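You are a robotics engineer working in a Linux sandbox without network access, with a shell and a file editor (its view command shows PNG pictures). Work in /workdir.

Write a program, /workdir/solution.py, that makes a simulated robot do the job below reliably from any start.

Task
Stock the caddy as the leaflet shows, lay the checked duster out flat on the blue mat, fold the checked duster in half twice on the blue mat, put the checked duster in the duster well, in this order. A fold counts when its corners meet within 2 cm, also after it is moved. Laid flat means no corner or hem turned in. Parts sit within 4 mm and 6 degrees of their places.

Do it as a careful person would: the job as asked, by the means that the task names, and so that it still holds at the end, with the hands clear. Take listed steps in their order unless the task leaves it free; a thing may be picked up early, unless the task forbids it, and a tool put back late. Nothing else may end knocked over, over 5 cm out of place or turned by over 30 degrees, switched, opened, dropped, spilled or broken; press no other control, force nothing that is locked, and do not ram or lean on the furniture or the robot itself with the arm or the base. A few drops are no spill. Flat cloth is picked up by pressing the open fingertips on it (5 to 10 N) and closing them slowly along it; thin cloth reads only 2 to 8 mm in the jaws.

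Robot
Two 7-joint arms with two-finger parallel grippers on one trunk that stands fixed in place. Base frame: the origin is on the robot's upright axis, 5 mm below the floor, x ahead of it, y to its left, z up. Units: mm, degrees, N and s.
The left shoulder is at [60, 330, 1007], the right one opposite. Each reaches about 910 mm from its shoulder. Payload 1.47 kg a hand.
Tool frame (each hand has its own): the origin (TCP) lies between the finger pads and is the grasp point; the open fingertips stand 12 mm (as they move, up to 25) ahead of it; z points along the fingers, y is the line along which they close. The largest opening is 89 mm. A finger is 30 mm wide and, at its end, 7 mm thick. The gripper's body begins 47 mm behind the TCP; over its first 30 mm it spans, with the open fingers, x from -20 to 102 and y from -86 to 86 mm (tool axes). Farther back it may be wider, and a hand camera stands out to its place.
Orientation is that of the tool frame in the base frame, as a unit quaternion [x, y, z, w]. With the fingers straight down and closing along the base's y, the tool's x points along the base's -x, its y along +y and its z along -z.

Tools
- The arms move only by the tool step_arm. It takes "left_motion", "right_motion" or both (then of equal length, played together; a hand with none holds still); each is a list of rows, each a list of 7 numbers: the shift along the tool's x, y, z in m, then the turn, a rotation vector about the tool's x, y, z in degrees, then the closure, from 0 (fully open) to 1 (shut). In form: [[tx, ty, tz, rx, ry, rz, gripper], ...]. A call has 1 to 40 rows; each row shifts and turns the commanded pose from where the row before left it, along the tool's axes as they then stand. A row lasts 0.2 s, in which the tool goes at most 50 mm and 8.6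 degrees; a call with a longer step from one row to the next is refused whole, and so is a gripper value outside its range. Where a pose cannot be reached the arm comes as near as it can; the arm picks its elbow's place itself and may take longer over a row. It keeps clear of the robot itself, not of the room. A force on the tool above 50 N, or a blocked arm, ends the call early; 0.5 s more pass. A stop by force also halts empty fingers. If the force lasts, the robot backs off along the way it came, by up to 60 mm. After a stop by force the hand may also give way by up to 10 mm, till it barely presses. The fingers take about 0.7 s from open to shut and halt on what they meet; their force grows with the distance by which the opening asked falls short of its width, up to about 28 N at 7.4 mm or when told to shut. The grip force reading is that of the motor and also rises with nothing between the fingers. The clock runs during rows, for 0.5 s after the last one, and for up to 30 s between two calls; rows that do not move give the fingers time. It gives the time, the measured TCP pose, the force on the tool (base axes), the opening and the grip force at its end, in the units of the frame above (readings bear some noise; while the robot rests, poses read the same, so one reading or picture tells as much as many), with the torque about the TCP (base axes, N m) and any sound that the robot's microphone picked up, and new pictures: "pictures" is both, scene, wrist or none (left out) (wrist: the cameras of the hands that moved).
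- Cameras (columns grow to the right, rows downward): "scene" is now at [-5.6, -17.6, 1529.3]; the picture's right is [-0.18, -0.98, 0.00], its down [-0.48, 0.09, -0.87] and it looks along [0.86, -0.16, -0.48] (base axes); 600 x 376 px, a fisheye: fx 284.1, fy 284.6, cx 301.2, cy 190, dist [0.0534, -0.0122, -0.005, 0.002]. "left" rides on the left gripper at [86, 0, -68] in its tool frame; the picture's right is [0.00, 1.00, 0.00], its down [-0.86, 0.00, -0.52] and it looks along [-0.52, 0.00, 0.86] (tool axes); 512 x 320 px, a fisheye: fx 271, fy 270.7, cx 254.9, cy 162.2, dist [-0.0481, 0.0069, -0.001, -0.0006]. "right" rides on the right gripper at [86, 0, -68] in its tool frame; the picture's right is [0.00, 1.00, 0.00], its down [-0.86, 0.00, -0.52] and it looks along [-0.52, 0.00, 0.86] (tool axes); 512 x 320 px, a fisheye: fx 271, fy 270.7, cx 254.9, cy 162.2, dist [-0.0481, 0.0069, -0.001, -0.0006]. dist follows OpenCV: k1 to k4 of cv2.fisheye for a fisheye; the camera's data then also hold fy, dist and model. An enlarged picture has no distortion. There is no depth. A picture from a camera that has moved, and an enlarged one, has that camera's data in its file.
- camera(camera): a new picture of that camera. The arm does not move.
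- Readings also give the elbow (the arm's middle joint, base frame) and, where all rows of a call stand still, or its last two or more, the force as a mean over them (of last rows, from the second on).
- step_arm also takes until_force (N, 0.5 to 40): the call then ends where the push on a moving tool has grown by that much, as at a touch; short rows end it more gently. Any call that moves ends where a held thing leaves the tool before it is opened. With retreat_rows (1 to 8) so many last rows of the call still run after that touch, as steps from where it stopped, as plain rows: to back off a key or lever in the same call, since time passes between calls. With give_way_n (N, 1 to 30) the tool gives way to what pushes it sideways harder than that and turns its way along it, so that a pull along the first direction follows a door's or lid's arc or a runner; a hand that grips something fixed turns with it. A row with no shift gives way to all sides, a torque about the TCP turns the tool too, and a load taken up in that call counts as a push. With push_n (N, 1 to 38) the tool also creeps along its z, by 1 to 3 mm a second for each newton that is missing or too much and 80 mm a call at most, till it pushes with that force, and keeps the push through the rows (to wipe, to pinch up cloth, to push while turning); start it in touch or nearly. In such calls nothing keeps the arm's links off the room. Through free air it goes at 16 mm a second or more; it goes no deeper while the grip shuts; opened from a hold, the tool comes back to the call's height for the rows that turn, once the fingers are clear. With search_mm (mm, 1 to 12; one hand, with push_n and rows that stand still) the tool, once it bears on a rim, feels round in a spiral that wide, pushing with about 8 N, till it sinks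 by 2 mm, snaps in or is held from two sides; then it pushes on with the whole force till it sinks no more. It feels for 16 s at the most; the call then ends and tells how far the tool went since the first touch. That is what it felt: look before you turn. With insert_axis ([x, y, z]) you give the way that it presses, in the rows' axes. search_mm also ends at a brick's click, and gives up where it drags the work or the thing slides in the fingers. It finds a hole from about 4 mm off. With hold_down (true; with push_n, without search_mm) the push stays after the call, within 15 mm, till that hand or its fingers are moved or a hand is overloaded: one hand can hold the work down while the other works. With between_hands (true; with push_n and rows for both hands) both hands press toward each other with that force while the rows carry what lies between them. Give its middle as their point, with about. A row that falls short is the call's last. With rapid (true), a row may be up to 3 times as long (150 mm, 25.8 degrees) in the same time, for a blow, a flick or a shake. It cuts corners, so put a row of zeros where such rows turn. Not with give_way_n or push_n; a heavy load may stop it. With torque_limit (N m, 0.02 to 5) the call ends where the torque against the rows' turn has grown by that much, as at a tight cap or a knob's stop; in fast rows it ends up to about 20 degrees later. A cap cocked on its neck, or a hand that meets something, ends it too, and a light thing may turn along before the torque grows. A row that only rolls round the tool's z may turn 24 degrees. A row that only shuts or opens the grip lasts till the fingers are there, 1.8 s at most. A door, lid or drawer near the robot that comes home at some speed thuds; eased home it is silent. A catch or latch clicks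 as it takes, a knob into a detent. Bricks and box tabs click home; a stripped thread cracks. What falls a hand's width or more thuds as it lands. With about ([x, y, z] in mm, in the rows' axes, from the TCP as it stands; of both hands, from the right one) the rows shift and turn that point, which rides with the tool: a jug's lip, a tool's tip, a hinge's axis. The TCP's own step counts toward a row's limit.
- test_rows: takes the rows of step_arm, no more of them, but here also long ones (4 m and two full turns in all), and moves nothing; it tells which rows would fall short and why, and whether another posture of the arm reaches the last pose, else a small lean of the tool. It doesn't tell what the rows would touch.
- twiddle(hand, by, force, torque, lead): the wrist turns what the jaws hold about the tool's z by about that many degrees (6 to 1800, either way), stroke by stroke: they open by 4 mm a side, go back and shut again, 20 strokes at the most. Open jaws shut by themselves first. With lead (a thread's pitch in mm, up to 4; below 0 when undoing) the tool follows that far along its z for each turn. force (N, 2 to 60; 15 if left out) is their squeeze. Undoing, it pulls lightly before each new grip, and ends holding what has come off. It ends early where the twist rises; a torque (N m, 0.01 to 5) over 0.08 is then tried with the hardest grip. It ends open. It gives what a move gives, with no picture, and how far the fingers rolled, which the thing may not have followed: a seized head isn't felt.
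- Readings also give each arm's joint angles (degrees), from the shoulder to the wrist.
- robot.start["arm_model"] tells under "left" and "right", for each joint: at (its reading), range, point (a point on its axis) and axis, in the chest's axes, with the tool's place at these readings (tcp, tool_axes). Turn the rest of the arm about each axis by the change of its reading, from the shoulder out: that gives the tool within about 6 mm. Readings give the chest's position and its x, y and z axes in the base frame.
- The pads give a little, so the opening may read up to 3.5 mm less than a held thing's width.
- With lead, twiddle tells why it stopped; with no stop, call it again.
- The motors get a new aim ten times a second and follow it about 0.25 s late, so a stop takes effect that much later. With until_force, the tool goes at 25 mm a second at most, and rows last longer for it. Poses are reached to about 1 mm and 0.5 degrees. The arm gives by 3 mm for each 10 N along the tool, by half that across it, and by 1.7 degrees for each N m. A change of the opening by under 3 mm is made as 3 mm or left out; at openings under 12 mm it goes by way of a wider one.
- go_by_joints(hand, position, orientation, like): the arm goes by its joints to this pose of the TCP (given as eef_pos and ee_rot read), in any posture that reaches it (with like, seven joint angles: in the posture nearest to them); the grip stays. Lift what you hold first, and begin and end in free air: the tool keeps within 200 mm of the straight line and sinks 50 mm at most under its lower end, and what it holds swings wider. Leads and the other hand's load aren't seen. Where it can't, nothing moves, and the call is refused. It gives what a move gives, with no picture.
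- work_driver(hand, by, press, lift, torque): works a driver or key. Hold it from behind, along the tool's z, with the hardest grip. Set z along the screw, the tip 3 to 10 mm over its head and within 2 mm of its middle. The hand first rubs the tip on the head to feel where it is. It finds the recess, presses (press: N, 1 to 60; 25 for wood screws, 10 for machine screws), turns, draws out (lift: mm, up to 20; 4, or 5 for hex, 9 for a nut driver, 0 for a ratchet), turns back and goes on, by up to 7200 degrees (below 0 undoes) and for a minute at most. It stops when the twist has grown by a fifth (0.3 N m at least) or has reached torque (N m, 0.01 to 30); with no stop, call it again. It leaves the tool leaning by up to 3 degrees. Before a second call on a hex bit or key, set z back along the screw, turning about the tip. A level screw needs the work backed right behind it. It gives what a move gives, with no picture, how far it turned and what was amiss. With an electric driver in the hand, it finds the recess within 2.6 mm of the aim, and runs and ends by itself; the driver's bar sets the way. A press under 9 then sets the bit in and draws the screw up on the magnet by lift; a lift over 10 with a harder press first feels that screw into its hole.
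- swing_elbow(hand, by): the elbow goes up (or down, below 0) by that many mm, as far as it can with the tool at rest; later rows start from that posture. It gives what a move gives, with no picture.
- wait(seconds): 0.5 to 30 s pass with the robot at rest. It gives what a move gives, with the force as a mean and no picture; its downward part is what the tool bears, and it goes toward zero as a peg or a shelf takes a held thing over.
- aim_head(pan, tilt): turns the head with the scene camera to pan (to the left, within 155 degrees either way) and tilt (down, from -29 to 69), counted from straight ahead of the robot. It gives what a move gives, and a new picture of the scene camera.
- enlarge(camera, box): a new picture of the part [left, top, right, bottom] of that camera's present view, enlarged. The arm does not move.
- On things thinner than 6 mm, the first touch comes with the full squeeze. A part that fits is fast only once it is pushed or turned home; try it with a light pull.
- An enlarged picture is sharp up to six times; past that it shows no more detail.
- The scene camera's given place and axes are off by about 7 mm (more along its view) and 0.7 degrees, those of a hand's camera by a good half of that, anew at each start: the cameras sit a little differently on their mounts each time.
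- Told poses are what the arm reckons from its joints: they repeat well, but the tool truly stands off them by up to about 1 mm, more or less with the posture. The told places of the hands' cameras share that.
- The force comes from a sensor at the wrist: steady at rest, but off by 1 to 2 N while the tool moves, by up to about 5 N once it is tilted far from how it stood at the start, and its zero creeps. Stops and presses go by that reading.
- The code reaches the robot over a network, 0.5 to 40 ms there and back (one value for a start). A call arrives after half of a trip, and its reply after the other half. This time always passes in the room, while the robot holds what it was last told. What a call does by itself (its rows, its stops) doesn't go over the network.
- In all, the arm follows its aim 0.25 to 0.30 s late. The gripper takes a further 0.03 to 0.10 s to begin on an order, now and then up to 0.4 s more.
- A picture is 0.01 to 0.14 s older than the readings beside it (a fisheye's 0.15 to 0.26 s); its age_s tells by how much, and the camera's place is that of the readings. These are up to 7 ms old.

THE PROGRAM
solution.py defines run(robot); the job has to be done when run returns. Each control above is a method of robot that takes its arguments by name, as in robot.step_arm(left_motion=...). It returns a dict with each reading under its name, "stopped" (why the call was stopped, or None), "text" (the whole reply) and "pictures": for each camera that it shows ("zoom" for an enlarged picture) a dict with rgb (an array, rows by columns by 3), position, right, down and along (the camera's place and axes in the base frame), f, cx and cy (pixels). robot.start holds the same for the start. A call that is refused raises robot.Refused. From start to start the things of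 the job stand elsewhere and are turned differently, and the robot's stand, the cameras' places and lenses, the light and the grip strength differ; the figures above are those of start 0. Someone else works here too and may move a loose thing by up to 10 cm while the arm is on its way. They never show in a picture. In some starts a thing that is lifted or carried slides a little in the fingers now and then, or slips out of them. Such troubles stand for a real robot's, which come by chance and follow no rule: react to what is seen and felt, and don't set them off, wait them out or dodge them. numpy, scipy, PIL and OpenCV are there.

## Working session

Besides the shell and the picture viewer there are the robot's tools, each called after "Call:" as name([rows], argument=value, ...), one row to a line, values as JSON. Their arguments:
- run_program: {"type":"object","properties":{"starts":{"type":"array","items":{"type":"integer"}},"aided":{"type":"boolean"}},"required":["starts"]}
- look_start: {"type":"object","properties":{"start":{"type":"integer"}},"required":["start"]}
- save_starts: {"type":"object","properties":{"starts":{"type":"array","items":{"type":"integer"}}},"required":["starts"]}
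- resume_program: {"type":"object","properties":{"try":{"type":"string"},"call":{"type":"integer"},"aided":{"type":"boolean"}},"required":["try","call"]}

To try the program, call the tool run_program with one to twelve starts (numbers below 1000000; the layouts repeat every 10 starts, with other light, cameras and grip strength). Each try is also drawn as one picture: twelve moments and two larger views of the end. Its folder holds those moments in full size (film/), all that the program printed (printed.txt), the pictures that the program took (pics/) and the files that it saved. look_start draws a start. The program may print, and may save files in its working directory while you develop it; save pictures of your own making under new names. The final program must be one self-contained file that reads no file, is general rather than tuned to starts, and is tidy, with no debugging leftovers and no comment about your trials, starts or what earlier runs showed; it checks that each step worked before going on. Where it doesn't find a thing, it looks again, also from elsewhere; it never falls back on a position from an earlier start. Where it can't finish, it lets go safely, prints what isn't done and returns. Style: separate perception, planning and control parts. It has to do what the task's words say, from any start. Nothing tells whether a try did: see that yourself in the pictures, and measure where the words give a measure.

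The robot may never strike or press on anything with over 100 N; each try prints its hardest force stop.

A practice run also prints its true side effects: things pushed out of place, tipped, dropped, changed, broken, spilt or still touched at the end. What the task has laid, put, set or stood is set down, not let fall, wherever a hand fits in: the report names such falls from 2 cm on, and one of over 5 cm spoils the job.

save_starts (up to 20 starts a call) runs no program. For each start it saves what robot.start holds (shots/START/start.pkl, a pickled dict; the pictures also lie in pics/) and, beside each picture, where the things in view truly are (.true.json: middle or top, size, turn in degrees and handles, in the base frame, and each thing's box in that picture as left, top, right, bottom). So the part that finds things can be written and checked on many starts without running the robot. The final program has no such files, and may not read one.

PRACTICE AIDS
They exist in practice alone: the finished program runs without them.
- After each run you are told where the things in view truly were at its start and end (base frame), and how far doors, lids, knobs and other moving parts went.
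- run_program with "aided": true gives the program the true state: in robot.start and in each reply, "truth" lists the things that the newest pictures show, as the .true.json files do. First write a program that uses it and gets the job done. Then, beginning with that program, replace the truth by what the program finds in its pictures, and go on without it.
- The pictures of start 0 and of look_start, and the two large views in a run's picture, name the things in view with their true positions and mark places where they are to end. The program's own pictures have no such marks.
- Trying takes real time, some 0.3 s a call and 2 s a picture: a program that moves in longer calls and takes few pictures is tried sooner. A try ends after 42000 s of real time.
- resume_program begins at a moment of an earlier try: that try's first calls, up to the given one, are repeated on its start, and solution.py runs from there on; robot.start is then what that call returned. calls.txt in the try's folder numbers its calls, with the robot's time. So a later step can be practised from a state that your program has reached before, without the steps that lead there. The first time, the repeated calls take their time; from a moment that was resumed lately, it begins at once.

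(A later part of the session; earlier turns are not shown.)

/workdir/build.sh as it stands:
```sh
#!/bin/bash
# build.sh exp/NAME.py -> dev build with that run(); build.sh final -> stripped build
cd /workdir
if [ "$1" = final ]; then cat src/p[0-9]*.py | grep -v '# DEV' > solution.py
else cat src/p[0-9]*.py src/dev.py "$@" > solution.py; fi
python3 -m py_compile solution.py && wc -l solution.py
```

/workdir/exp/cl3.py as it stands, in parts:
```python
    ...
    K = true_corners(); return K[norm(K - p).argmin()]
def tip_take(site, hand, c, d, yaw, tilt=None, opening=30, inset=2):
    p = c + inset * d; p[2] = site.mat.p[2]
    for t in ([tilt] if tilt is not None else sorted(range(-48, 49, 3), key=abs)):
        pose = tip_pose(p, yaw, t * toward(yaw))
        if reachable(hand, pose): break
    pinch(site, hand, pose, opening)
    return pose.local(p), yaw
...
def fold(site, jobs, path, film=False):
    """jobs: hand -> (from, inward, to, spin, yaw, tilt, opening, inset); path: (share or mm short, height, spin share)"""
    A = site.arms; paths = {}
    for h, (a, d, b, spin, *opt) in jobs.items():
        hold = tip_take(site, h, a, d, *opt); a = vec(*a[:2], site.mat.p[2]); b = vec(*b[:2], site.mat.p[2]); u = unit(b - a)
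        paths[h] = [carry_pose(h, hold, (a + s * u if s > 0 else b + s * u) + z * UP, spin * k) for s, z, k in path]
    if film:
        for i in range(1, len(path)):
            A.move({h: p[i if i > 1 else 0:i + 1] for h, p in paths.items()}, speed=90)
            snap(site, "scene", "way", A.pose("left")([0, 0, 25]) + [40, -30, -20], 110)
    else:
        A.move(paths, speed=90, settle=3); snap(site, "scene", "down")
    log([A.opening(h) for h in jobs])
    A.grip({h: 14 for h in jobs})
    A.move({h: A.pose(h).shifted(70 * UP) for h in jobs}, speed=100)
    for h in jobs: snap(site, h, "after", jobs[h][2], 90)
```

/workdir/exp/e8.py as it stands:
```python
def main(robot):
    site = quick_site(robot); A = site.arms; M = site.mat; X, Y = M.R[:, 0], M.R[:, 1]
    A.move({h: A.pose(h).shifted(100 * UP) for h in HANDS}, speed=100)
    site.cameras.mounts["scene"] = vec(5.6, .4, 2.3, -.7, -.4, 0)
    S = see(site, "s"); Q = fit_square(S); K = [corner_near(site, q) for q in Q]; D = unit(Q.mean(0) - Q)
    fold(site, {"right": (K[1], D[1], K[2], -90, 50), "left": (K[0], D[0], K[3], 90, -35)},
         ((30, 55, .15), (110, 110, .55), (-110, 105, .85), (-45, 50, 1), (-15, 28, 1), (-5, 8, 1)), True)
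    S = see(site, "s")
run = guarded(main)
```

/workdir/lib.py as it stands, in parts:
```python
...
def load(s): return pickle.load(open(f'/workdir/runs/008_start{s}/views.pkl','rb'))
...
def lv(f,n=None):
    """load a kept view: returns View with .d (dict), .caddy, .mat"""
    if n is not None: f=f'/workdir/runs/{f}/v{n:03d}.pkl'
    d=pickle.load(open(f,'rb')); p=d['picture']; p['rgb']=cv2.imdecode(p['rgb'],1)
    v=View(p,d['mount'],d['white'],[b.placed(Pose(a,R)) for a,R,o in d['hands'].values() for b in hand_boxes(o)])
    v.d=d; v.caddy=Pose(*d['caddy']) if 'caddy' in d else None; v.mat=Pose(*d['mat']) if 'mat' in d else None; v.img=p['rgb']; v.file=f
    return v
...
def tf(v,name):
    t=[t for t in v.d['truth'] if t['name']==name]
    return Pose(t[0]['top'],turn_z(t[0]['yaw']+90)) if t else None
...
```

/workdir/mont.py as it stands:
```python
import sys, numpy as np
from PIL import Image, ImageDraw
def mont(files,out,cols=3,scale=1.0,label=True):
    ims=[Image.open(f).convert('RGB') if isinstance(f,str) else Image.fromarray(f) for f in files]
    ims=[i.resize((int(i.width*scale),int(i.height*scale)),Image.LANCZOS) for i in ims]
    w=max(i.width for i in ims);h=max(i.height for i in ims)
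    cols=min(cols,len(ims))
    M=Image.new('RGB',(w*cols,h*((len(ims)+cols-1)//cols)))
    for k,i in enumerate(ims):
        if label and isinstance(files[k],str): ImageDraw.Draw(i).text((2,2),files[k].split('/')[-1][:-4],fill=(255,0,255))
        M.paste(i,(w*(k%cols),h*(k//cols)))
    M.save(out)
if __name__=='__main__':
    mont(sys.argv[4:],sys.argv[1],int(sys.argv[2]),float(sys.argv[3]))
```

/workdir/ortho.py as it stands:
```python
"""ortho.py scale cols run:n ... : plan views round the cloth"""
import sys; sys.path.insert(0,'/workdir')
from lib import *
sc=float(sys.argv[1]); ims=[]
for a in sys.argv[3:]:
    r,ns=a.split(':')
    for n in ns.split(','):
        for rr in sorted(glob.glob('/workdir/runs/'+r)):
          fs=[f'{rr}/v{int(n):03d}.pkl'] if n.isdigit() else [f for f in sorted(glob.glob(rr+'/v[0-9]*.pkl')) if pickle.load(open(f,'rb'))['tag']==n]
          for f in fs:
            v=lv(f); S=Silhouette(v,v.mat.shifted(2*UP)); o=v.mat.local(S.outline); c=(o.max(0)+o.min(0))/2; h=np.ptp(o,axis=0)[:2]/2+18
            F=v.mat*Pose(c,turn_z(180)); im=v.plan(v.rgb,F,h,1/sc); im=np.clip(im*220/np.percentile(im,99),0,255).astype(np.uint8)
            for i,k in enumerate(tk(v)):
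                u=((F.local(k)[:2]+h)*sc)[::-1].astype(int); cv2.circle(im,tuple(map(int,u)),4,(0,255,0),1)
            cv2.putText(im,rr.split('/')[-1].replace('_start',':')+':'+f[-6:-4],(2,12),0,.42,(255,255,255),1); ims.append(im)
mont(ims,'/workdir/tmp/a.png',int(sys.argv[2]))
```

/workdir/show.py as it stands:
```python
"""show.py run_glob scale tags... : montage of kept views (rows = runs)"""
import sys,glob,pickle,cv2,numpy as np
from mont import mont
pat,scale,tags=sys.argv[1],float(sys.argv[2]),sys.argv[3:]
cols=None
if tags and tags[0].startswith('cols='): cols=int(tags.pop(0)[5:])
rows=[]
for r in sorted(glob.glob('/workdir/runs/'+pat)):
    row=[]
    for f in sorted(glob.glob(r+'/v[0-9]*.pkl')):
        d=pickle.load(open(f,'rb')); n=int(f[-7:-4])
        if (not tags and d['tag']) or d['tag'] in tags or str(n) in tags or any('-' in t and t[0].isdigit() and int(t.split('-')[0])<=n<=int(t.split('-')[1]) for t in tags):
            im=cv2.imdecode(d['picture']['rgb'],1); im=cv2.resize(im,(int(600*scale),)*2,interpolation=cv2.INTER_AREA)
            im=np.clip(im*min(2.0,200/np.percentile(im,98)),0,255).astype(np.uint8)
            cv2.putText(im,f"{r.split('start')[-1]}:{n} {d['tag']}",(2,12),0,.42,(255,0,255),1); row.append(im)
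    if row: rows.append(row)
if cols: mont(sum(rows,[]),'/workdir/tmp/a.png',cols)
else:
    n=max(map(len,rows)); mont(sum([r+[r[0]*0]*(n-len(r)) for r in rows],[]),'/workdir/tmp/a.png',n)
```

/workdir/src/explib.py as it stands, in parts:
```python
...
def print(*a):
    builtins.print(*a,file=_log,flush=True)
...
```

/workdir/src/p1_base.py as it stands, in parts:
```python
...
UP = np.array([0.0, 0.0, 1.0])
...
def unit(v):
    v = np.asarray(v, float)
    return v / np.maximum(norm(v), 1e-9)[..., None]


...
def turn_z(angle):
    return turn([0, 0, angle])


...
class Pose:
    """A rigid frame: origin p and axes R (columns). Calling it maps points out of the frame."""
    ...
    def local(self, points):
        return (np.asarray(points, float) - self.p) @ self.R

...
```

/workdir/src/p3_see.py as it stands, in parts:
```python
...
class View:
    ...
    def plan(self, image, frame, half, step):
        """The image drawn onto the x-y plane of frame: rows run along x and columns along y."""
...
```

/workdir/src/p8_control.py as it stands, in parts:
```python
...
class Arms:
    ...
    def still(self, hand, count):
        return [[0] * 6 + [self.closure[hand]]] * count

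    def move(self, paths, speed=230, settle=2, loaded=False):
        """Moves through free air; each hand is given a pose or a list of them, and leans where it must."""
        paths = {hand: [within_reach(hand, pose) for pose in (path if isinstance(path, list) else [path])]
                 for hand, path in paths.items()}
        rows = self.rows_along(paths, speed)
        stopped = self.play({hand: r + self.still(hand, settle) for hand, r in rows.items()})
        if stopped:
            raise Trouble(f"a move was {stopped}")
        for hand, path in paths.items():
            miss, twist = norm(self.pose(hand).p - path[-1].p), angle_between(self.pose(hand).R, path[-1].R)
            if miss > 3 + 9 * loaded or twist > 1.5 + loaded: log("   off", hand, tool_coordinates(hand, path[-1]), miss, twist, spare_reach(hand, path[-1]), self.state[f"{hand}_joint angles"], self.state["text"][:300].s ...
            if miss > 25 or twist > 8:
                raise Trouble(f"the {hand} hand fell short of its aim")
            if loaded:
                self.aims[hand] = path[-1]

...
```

View /workdir/tmp/a.png

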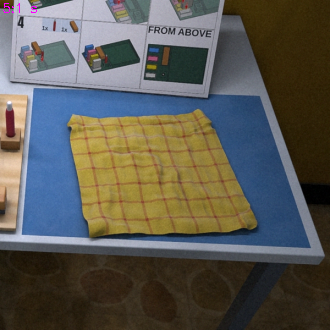

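```bash
cd /workdir && ls runs/020_start5/film; cat runs/020_start5/printed.txt; grep -h -o -i "[^.]*short[^.]*\." runs/00*/printed.txt | sort | uniq -c | sort -rn | head -10 | cut -c1-400; cat src/explib.py | head -60; python3 -c "
import pickle;d=pickle.load(open('shots/0/start.pkl','rb'));import json;print(d['arm_model'])"
```

```text
00_295s.png
01_295s.png
02_297s.png
03_297s.png
04_297s.png
05_297s.png
06_312s.png
07_312s.png
08_312s.png
09_312s.png
10_326s.png
11_326s.png
EXC Trouble('the right hand fell short of its aim')
import numpy as np, pickle, time, cv2
from scipy.spatial.transform import Rotation as Rot, Slerp

def orient(o):
    """o = (yaw, tx, ty): tool x heading, lean of fingers toward +x, +y in degrees."""
    return Rot.from_rotvec([o[2], -o[1], 0], degrees=True) * Rot.from_euler('z', o[0], degrees=True) * Rot.from_quat([1, 0, 0, 0])

def project(pic, P):
    d = np.asarray(P, float) - pic['position']
    x, y, z = d @ pic['right'], d @ pic['down'], d @ pic['along']
    if pic.get('model') == 'fisheye':
        r = np.hypot(x, y) + 1e-9; t = np.arctan2(r, z); k = pic['dist']
        td = t * (1 + k[0]*t**2 + k[1]*t**4 + k[2]*t**6 + k[3]*t**8)
        return np.stack([pic['cx'] + pic['f']*td*x/r, pic['cy'] + pic['fy']*td*y/r], -1)
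    return np.stack([pic['cx'] + pic['f']*x/z, pic['cy'] + pic['f']*y/z], -1)

class Ctl:
    def __init__(s, robot):
        s.r = robot; s.last = robot.start
        s.p = {h: np.array(robot.start[h+'_eef_pos'], float) for h in ('left','right')}
        s.o = {}
        for h in s.p:
            R=Rot.from_quat(robot.start[h+'_ee_rot']); z=R.apply([0,0,1])
            a=np.degrees(np.arccos(min(1,-z[2]))); n=np.hypot(z[0],z[1])+1e-9
            tx,ty=a*z[0]/n,a*z[1]/n
            x=(Rot.from_rotvec([ty,-tx,0],degrees=True).inv()*R).apply([1,0,0])
            yaw=np.degrees(np.arctan2(x[1],x[0]))
            j=robot.start[h+'_joint angles'][6]
            guess = (j-30) if h=='left' else -(j-30)
            yaw += 360*np.round((guess-yaw)/360)
            s.o[h]=np.array([yaw,tx,ty])
        s.g = {h: (1.0 if robot.start[h+'_grip_force']>5 else 1-robot.start[h+'_opening']/89) for h in s.p}
        s.g = {h: float(np.clip(v,0,1)) for h,v in s.g.items()}
    def rows(s, h, p, o, n):
        p0,o0 = s.p[h], s.o[h]
        out=[]; pp,Rp=p0,orient(o0)
        for i in range(1,n+1):
            pi = p0+(p-p0)*i/n; Ri = orient(o0+(o-o0)*i/n)
            out.append([*(Rp.inv().apply(pi-pp)/1000), *(Rp.inv()*Ri).as_rotvec(degrees=True), s.g[h]])
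            pp,Rp=pi,Ri
        s.p[h],s.o[h]=p,o
        return [[float(v) for v in r] for r in out]
    def move(s, step=40, turn=7.5, quiet=False, **kw):
        tg={}
        for h in ('left','right'):
            if h in kw:
                p,o=kw.pop(h)
                tg[h]=(s.p[h] if p is None else np.array(p,float), s.o[h] if o is None else np.array(o,float))
        n=int(max(max(1,np.ceil(np.linalg.norm(p-s.p[h])/step),np.ceil((abs(o[0]-s.o[h][0])+np.linalg.norm((o-s.o[h])[1:]))/turn)) for h,(p,o) in tg.items()))
        rows={h:s.rows(h,p,o,n) for h,(p,o) in tg.items()}
        for i in range(0,n,40):
            s.last=s.r.step_arm(**{h+'_motion':v[i:i+40] for h,v in rows.items()},**kw)
            if s.last['stopped']: break
        for h in tg:
            if not quiet: s.say(h)
            if s.last['stopped']: s.p[h]=np.array(s.last[h+'_eef_pos'])
        return s.last
    def say(s,h):
        L=s.last
        print(L['time'],h,s.p[h].round(1),s.o[h].round(),'->',L[h+'_eef_pos'],'dR %.1f'%np.degrees((orient(s.o[h]).inv()*Rot.from_quat(L[h+'_ee_rot'])).magnitude()),'F',L[h+'_ft_force'],'op',L[h+'_opening'],L[h+'_grip_force'],'j',np.round(L[h+'_joint angles']),L['stopped'])
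{'left': {'at': [51.27, -19.53, -13.95, 115.13, -4.66, 83.93, -141.27], 'range': [[-175.0, 175.0], [-116.0, 118.0], [-175.0, 175.0], [-3.0, 181.0], [-175.0, 175.0], [-95.0, 178.0], [-175.0, 175.0]], 'point': [[60.0, 330.0, 0.0], [60.0, 330.0, 0.0], [-1.3, 406.4, 276.1], [38.6, 376.9, 293.2], [315.2, 164.2, 333.5], [315.2, 164.2, 333.5], [374.5, 116.9, 236.5]], 'axis': [[0.0, 0.0, -1.0], [0.7801, 0.6257, 0.0], [0.2092, -0.2608, -0.9425], [0.6149, 0.7845, -0.0806], [-0.7772, 0.6202, 0.1065], [0.6237, 0.7816, 0.0002], [0.0005, -0.0006, 1.0]], 'slides': [False, False, False, False, False, False, False], 'tcp': [374.5, 117.0, 86.7], 'tool_axes': [[-1.0, -0.0024, 0.0005], [-0.0024, 1.0, 0.0006], [-0.0005, 0.0006, -1.0]]}, 'right': {'at': [87.24, -47.41, -45.77, 119.04, -32.13, 96.84, -131.87], 'range': [[-175.0, 175.0], [-116.0, 118.0], [-175.0, 175.0], [-3.0, 181.0], [-175.0, 175.0], [-95.0, 178.0], [-175.0, 175.0]], 'point': [[60.0, -330.0, 0.0], [60.0, -330.0, 0.0], [49.6, -545.5, 198.3], [88.4, -522.5, 225.2], [340.8, -302.8, 331.7], [340.8, -302.8, 331.7], [391.6, -246.2, 234.8]], 'axis': [[0.0, 0.0, 1.0], [-0.9988, 0.0481, 0.0], [-0.0354, -0.7354, 0.6767], [-0.6734, 0.5179, 0.5275], [0.6628, 0.739, 0.1206], [-0.7444, 0.6677, -0.0006], [0.0014, 0.0007, -1.0]], 'slides': [False, False, False, False, False, False, False], 'tcp': [391.9, -246.1, 85.0], 'tool_axes': [[-1.0, 0.0004, -0.0014], [0.0004, 1.0, 0.0007], [0.0014, 0.0007, -1.0]]}}
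```

View /workdir/runs/020_start5/film.png

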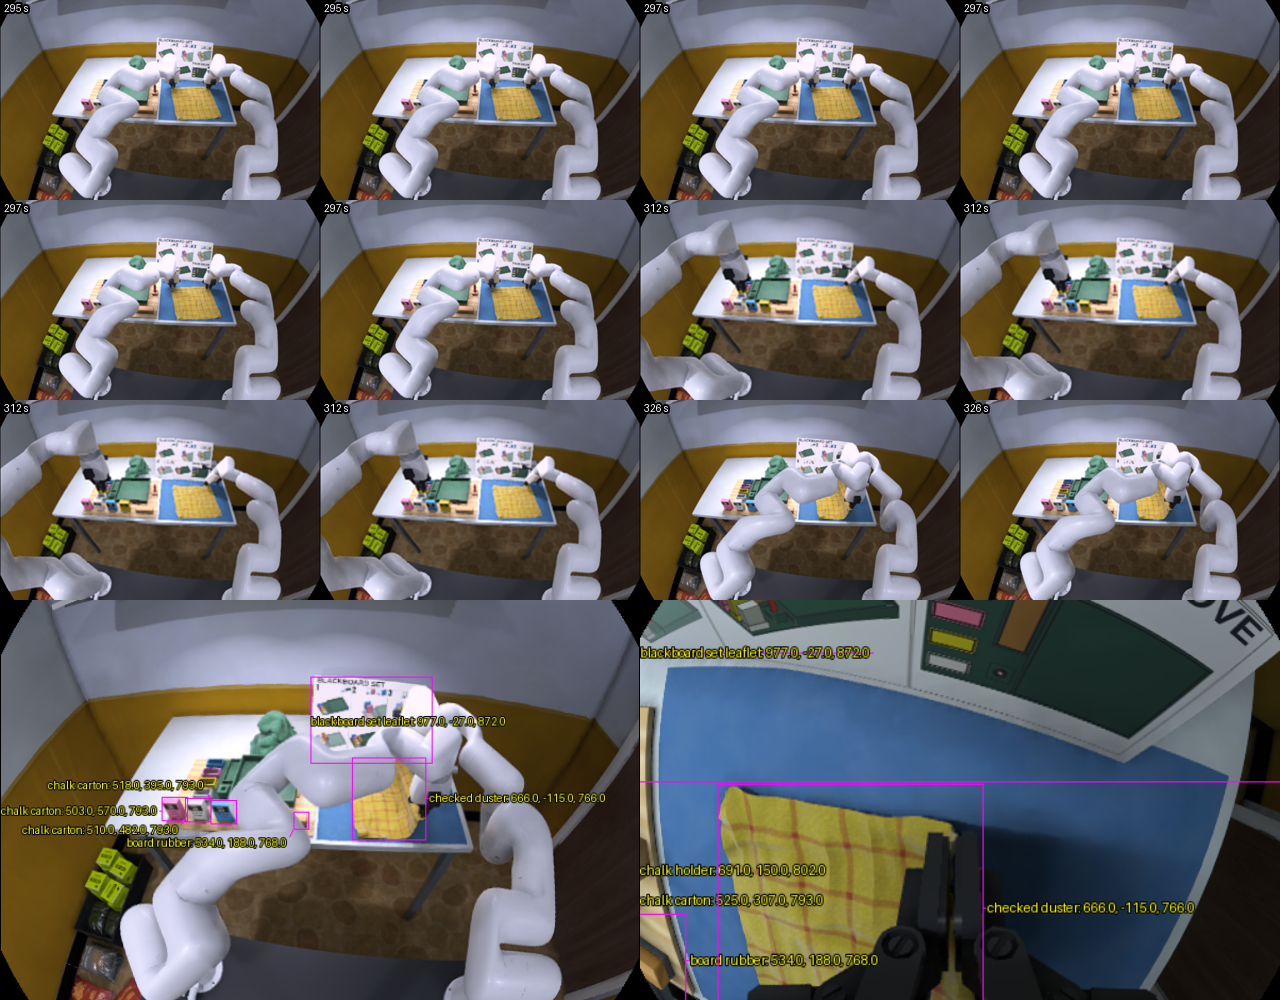

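```bash
cd /workdir
python3 - <<'E'
s=open('/workdir/exp/cl3.py').read()
s=s.replace("+ z * UP, spin * k) for","+ z * UP, spin * k, (5, -32 + 12 * k) if h == 'left' and film else (0, 0)) for")
open('/workdir/exp/cl3.py','w').write(s)
s=open('/workdir/src/p8_control.py').read()
s=s.replace('''self.state["text"][:300].split("time")[0])''','''[l for l in self.state["text"].split("\\n") if not l.startswith(("left_", "right_", "time", "chest", "head"))][:2])''')
open('/workdir/src/p8_control.py','w').write(s)
E
./build.sh exp/cl.py exp/cl2.py exp/cl3.py exp/e8.py
```

```text
1305 solution.py
```

Call:
resume_program(try="015_start5", call=134, aided=true)

```text
start 5: the program ran to its end; ended at 331 s after 15 calls; force stops 0; side effects: chalk cloth is still touched; picture: runs/021_start5/film.png
truly, at the start (base frame, mm): chalk carton middle [503.0, 570.0, 793.0], turned -85.0 degrees; chalk carton middle [510.0, 482.0, 793.0], turned -85.0 degrees; chalk carton middle [518.0, 395.0, 793.0], turned -85.0 degrees; chalk carton middle [525.0, 307.0, 793.0], turned -85.0 degrees; board rubber middle [534.0, 188.0, 768.0], turned 5.0 degrees; chalk holder middle [691.0, 150.0, 802.0], turned -85.0 degrees; checked duster middle [763.0, -131.0, 754.0], its own corners [[708.0, -100.0, 740.0], [682.0, -174.0, 755.0], [863.0, -171.0, 740.0], [773.0, -61.0, 740.0]], 29% lying open; blue mat top [700.0, -124.0, 739.0], turned -85.0 degrees; duster well top [698.0, 306.0, 755.0], turned -85.0 degrees; caddy kit board middle [645.0, 373.0, 757.0], turned -85.0 degrees; blackboard caddy middle [693.0, 377.0, 768.0], turned -85.0 degrees
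truly, at the end (base frame, mm): chalk carton middle [503.0, 570.0, 793.0], turned -85.0 degrees; chalk carton middle [510.0, 482.0, 793.0], turned -85.0 degrees; chalk carton middle [518.0, 395.0, 793.0], turned -85.0 degrees; chalk carton middle [525.0, 307.0, 793.0], turned -85.0 degrees; board rubber middle [534.0, 188.0, 768.0], turned 5.0 degrees; chalk holder middle [691.0, 150.0, 802.0], turned -85.0 degrees; checked duster middle [689.0, -109.0, 757.0], its own corners [[518.0, -43.0, 740.0], [614.0, -232.0, 756.0], [804.0, -108.0, 848.0], [771.0, 55.0, 753.0]], 69% lying open; blue mat top [700.0, -124.0, 739.0], turned -85.0 degrees; duster well top [698.0, 306.0, 755.0], turned -85.0 degrees; blackboard set leaflet middle [977.0, -27.0, 872.0], turned -90.0 degrees
EXC Trouble('a move was stopped in row 11 (left hand): the held thing left the tool; the commanded pose is now the measured one')
```

```bash
cd /workdir; cat runs/021_start5/log.txt | cut -c1-400 | head -30; python3 show.py '021*' .55 cols=5
```

```text
c6 t303 snap 1 s [[-187,129,1],[-159,-152,1],[120,-103,3],[84,161,13]] 0.94 14
c10 t318 pinch right [50. 15. 18.] 2.67 op 1.90
c14 t328 pinch left [-35.  17. -12.] 2.30 op 1.10
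c15 t331    STOPPED: stopped in row 11 (left hand): the held thing left the tool; the commanded pose is now the measured one [[-0.1  0.9 -0.5] [-0.1  0.2 -0.1]]
c15 t331 Traceback (most recent call last):
  File "solution.py", line 1146, in run
    try: main(Spy(robot))
         ~~~~^^^^^^^^^^^^
  File "solution.py", line 1302, in main
    fold(site, {"right": (K[1], D[1], K[2], -90, 50), "left": (K[0], D[0], K[3], 90, -35)},
    ~~~~^^^^^^^^^^^^^^^^^^^^^^^^^^^^^^^^^^^^^^^^^^^^^^^^^^^^^^^^^^^^^^^^^^^^^^^^^^^^^^^^^^^
         ((30, 55, .15), (110, 110, .55), (-110, 105, .85), (-45, 50, 1), (-15, 28, 1), (-5, 8, 1)), True)
         ^^^^^^^^^^^^^^^^^^^^^^^^^^^^^^^^^^^^^^^^^^^^^^^^^^^^^^^^^^^^^^^^^^^^^^^^^^^^^^^^^^^^^^^^^^^^^^^^^
  File "solution.py", line 1289, in fold
    A.move({h: p[i if i > 1 else 0:i + 1] for h, p in paths.items()}, speed=90)
    ~~~~~~^^^^^^^^^^^^^^^^^^^^^^^^^^^^^^^^^^^^^^^^^^^^^^^^^^^^^^^^^^^^^^^^^^^^^
  File "solution.py", line 987, in move
    raise Trouble(f"a move was {stopped}")
<run_path>.Trouble: a move was stopped in row 11 (left hand): the held thing left the tool; the commanded pose is now the measured one
```

View /workdir/tmp/a.png

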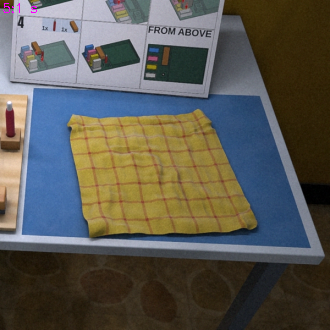

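```bash
cd /workdir && python3 - <<'E'
s=open('/workdir/exp/cl3.py').read()
s=s.replace("opening=30, inset=2","opening=28, inset=5").replace("u = unit(b - a)\n","u = unit(b - a); a = a + 19 * d; b = b + 19 * (d - 2 * (d @ u) * u)\n")
open('/workdir/exp/cl3.py','w').write(s)
s=open('/workdir/exp/e8.py').read()
s=s.replace("((30, 55, .15), (110, 110, .55), (-110, 105, .85), (-45, 50, 1), (-15, 28, 1), (-5, 8, 1))","((30, 50, .15), (100, 95, .55), (-100, 95, .85), (-40, 45, 1), (-12, 24, 1), (0, 6, 1))")
open('/workdir/exp/e8.py','w').write(s)
E
./build.sh exp/cl.py exp/cl2.py exp/cl3.py exp/e8.py
```

```text
1305 solution.py
```

Call:
resume_program(try="015_start5", call=134, aided=true)

```text
start 5: the program ran to its end; ended at 341 s after 30 calls; force stops 0; side effects: none; picture: runs/022_start5/film.png
truly, at the start (base frame, mm): chalk carton middle [503.0, 570.0, 793.0], turned -85.0 degrees; chalk carton middle [510.0, 482.0, 793.0], turned -85.0 degrees; chalk carton middle [518.0, 395.0, 793.0], turned -85.0 degrees; chalk carton middle [525.0, 307.0, 793.0], turned -85.0 degrees; board rubber middle [534.0, 188.0, 768.0], turned 5.0 degrees; chalk holder middle [691.0, 150.0, 802.0], turned -85.0 degrees; checked duster middle [763.0, -131.0, 754.0], its own corners [[708.0, -100.0, 740.0], [682.0, -174.0, 755.0], [863.0, -171.0, 740.0], [773.0, -61.0, 740.0]], 29% lying open; blue mat top [700.0, -124.0, 739.0], turned -85.0 degrees; duster well top [698.0, 306.0, 755.0], turned -85.0 degrees; caddy kit board middle [645.0, 373.0, 757.0], turned -85.0 degrees; blackboard caddy middle [693.0, 377.0, 768.0], turned -85.0 degrees
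truly, at the end (base frame, mm): chalk carton middle [503.0, 570.0, 793.0], turned -85.0 degrees; chalk carton middle [510.0, 482.0, 793.0], turned -85.0 degrees; chalk carton middle [518.0, 395.0, 793.0], turned -85.0 degrees; chalk carton middle [525.0, 307.0, 793.0], turned -85.0 degrees; board rubber middle [534.0, 188.0, 768.0], turned 5.0 degrees; chalk holder middle [691.0, 150.0, 802.0], turned -85.0 degrees; checked duster middle [653.0, -45.0, 744.0], its own corners [[505.0, -33.0, 740.0], [526.0, -16.0, 760.0], [752.0, 36.0, 764.0], [771.0, 36.0, 752.0]], 50% lying open; blue mat top [700.0, -124.0, 739.0], turned -85.0 degrees; duster well top [698.0, 306.0, 755.0], turned -85.0 degrees; caddy kit board middle [645.0, 373.0, 757.0], turned -85.0 degrees; blackboard caddy middle [693.0, 377.0, 768.0], turned -85.0 degrees
```

```bash
cd /workdir; cat runs/022_start5/log.txt | cut -c1-400 | head -30; python3 show.py '022*' .55 cols=5
```

```text
c6 t303 snap 1 s [[-187,129,1],[-159,-152,1],[120,-103,3],[84,160,13]] 0.94 14
c10 t313 pinch right [50. 13. 16.] 2.40 op 1.90
c14 t324 pinch left [-35.  17. -12.] 2.70 op 1.60
c16 t326 snap 2 way [[-178,112,1],[-148,-52,91],[90,8,95],[88,138,14]] 0.55 107
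c18 t328 snap 3 way [[-178,112,1],[-150,9,87],[85,47,94],[88,139,14]] 0.49 108
c20 t330 snap 4 way [[-178,112,1],[-153,73,39],[77,108,44],[88,139,14]] 0.43 59
c22 t332 snap 5 way [[-189,112,1],[-157,107,14],[72,135,24],[88,146,13]] 0.47 43
c24 t334 snap 6 way [[-187,109,1],[-156,116,7],[71,146,6],[86,155,11]] 0.48 25
c24 t334 [1.90 1.60]
c26 t336    off left [524.3  -5.  838.   55.2   5.1 -20. ] 3.33 0.28 202.59 [28.10 21.20 5.30 117.70 25.70 28.50 66.80] [left joints allow a turn about the tool's z of: [300.0, -120.0] right joints allow a turn about the tool's z of: [120.0, -250.0]]
c27 t336 snap 7 after [[-186,108,1],[-164,123,21],[66,155,25],[85,153,13]] 0.50 26
c28 t336 snap 8 after [[-186,108,1],[-164,123,21],[66,155,25],[85,153,13]] 0.50 26
c30 t341 snap 9 s [[-186,108,1],[-164,123,21],[66,155,25],[85,153,13]] 0.50 26
```

View /workdir/tmp/a.png

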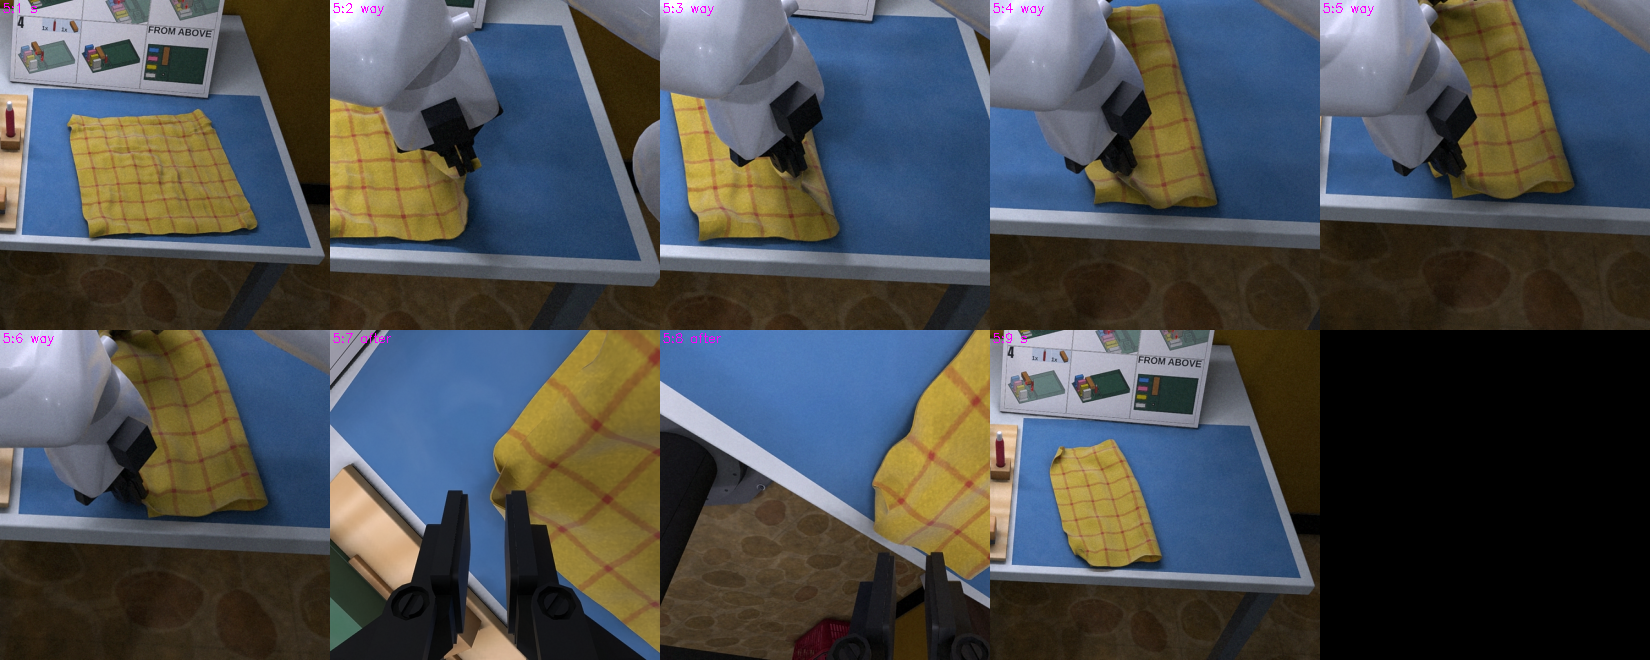

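```bash
cd /workdir
cat > tmp/lf.py <<'E'
import sys; sys.path.insert(0,'/workdir')
from lib import *
import json
ims=[]
for s in range(10,20):
    v=lv(f'010_start{s}',1); M=tf(v,'blue mat') or v.mat
    im=v.plan(v.rgb,M*Pose([120,0,0],turn_z(180)),(360,400),2.5); im=np.clip(im*220/np.percentile(im,99),0,255).astype(np.uint8)
    for x in (150,190): cv2.line(im,(0,int((360+120-x)/2.5)),(40,int((360+120-x)/2.5)),(255,0,255))
    ims.append(im)
    for f in glob.glob(f'/workdir/runs/010_start{s}/v*.pkl'):
        t=[t for t in pickle.load(open(f,'rb'))['truth'] if 'leaflet' in t['name']]
        if t: print(s,M.local(t[0]['centre']).round(),t[0]['size'],t[0]['yaw']+90-M.yaw,t[0].get('tilt')); break
mont(ims,'/workdir/tmp/a.png',5)
E
python3 tmp/lf.py
```

```text
10 [252.  -3. 133.] [420.0, 193.0, 265.0] 6.0 0
11 [279.   3. 132.] [420.0, 193.0, 265.0] -9.0 0
12 [272. -27. 133.] [420.0, 193.0, 265.0] 4.0 0
13 [329.  -1. 132.] [420.0, 193.0, 265.0] -15.0 0
14 [323.  30. 133.] [420.0, 193.0, 265.0] 10.0 0
15 [284.  72. 133.] [420.0, 193.0, 265.0] -5.0 0
16 [303.  -3. 133.] [420.0, 193.0, 265.0] 2.0 0
17 [314.  43. 133.] [420.0, 193.0, 265.0] -13.0 0
18 [318. 100. 132.] [420.0, 193.0, 265.0] 7.0 0
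19 [330.  41. 133.] [420.0, 193.0, 265.0] 3.0 0
```

View /workdir/tmp/a.png

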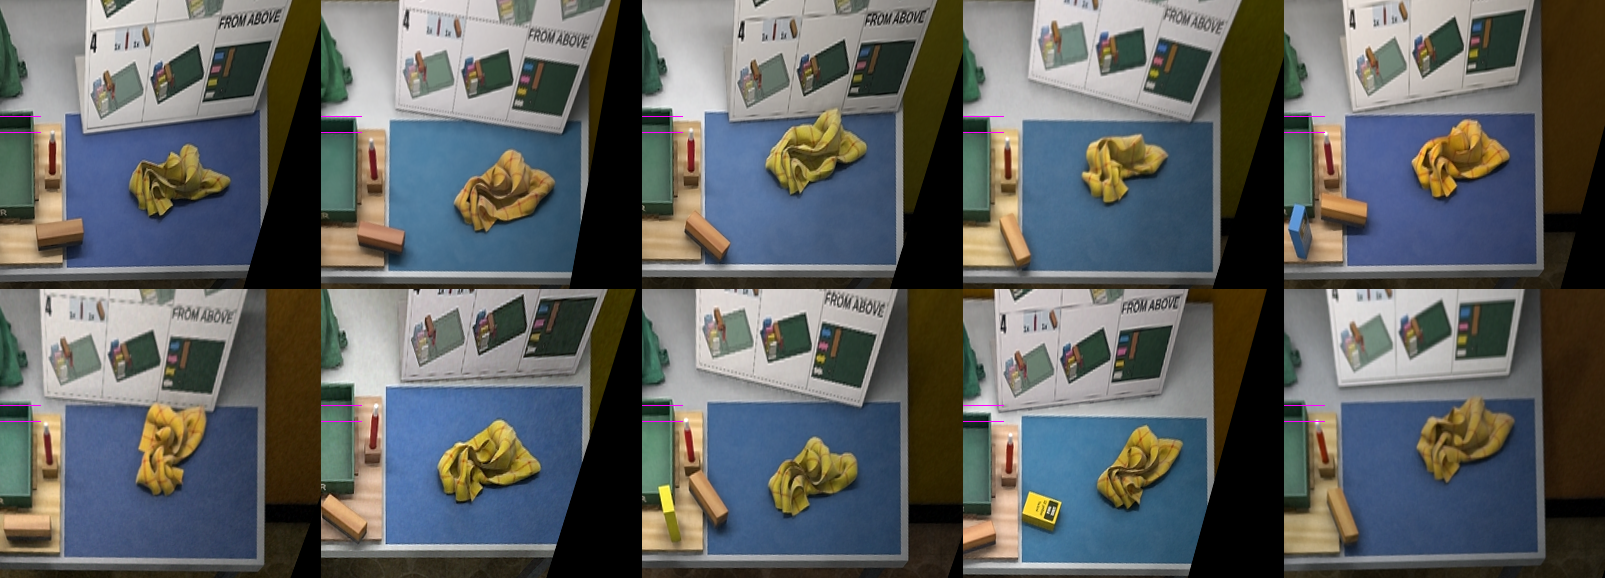

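```bash
cd /workdir && for s in 1 3 5; do grep -E "snap|width" runs/013_start$s/log.txt | cut -c1-130; echo; done; python3 ortho.py .8 5 '013*:tail,s1,s2,s3'
```

```text
c6 t10 snap 3 heap [[-25,34,1],[-94,-2,6],[29,-138,1],[37,24,2]] 0.30 51
c13 t33 snap 4 tail [[-66,97,1],[-68,-156,13],[-47,36,1],[-64,213,2]] 0.48 44
c19 t57 width 383.16 [ 0.2  4.4 -0.2] 3.20 2.40
c20 t57 snap 5 taut [[-93,6,139],[-66,-209,283],[-51,-13,182],[-59,187,299]] 0.37 321
c25 t69 snap 6 s1 [[36,17,1],[-58,-204,1],[49,-8,1],[-94,181,1]] 0.49 20
c35 t98 width 243.28 [ 0.5  2.  -0.2] 2.40 2.40
c36 t98 snap 7 taut [[-67,186,50],[-70,-89,49],[-61,-62,311],[-52,185,301]] 0.13 326
c41 t111 snap 8 s2 [[-126,203,1],[-134,-74,11],[133,-70,1],[143,200,1]] 0.90 17

c6 t10 snap 3 heap [[46,59,0],[-23,0,16],[119,-73,0],[125,40,0]] 0.24 61
c13 t29 snap 4 tail [[-30,-60,1],[-91,-144,50],[-4,46,0],[-66,16,0]] 0.31 65
c19 t46 width 208.68 [-0.7 -0.2 -0.4] 0.00 2.00
c20 t46 snap 5 taut [[-44,0,206],[-91,-21,320],[-56,48,89],[-14,-35,81]] 0.12 335
c25 t57 snap 6 s1 [[-47,18,0],[-185,-21,24],[59,1,0],[34,-57,0]] 0.32 45
c35 t93 width 173.50 [-0.3  2.5  0.1] 2.80 3.20
c36 t93 snap 7 taut [[-27,142,297],[-57,168,119],[-52,29,293],[-68,-30,257]] 0.18 331
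c41 t106 snap 8 s2 [[144,143,0],[-65,182,2],[122,38,0],[41,-34,3]] 0.43 35
c51 t141 width 331.30 [0.  3.7 0. ] 2.40 3.20
c52 t141 snap 9 taut [[-39,18,166],[-67,189,289],[-86,-6,165],[-71,-186,288]] 0.26 317
c57 t154 snap 10 s3 [[71,-29,0],[-109,167,2],[39,-22,0],[-78,-191,2]] 0.52 23

c6 t9 snap 3 heap [[10,23,1],[-22,-48,16],[158,-61,1],[78,56,1]] 0.29 48
c13 t29 snap 4 tail [[-55,-107,1],[-44,-152,75],[24,57,1],[-155,128,1]] 0.44 75
c19 t46 width 312.99 [-0.3  3.8 -0.1] 2.40 3.20
c20 t46 snap 5 taut [[-64,-31,192],[-45,-131,344],[-1,33,154],[-65,192,296]] 0.39 344
c25 t57 snap 6 s1 [[13,-20,1],[-78,-157,16],[121,21,7],[-92,202,1]] 0.53 32
c39 t97 width 234.95 [-0.6  4.2 -0.9] 2.40 1.90
c40 t97 snap 7 taut [[-68,148,56],[-99,-107,81],[-45,-48,298],[-64,187,295]] 0.19 317
c45 t110 snap 8 s2 [[-102,163,1],[-114,-99,2],[145,-50,1],[122,208,1]] 0.84 23
c55 t136 width 247.44 [-0.4  3.4 -0.9] 2.70 2.40
c56 t136 snap 9 taut [[-64,194,294],[-79,-55,301],[-62,-29,64],[-56,218,75]] 0.17 323
c61 t148 snap 10 s3 [[-168,202,1],[-184,-68,1],[35,-12,3],[70,221,1]] 0.87 22
```

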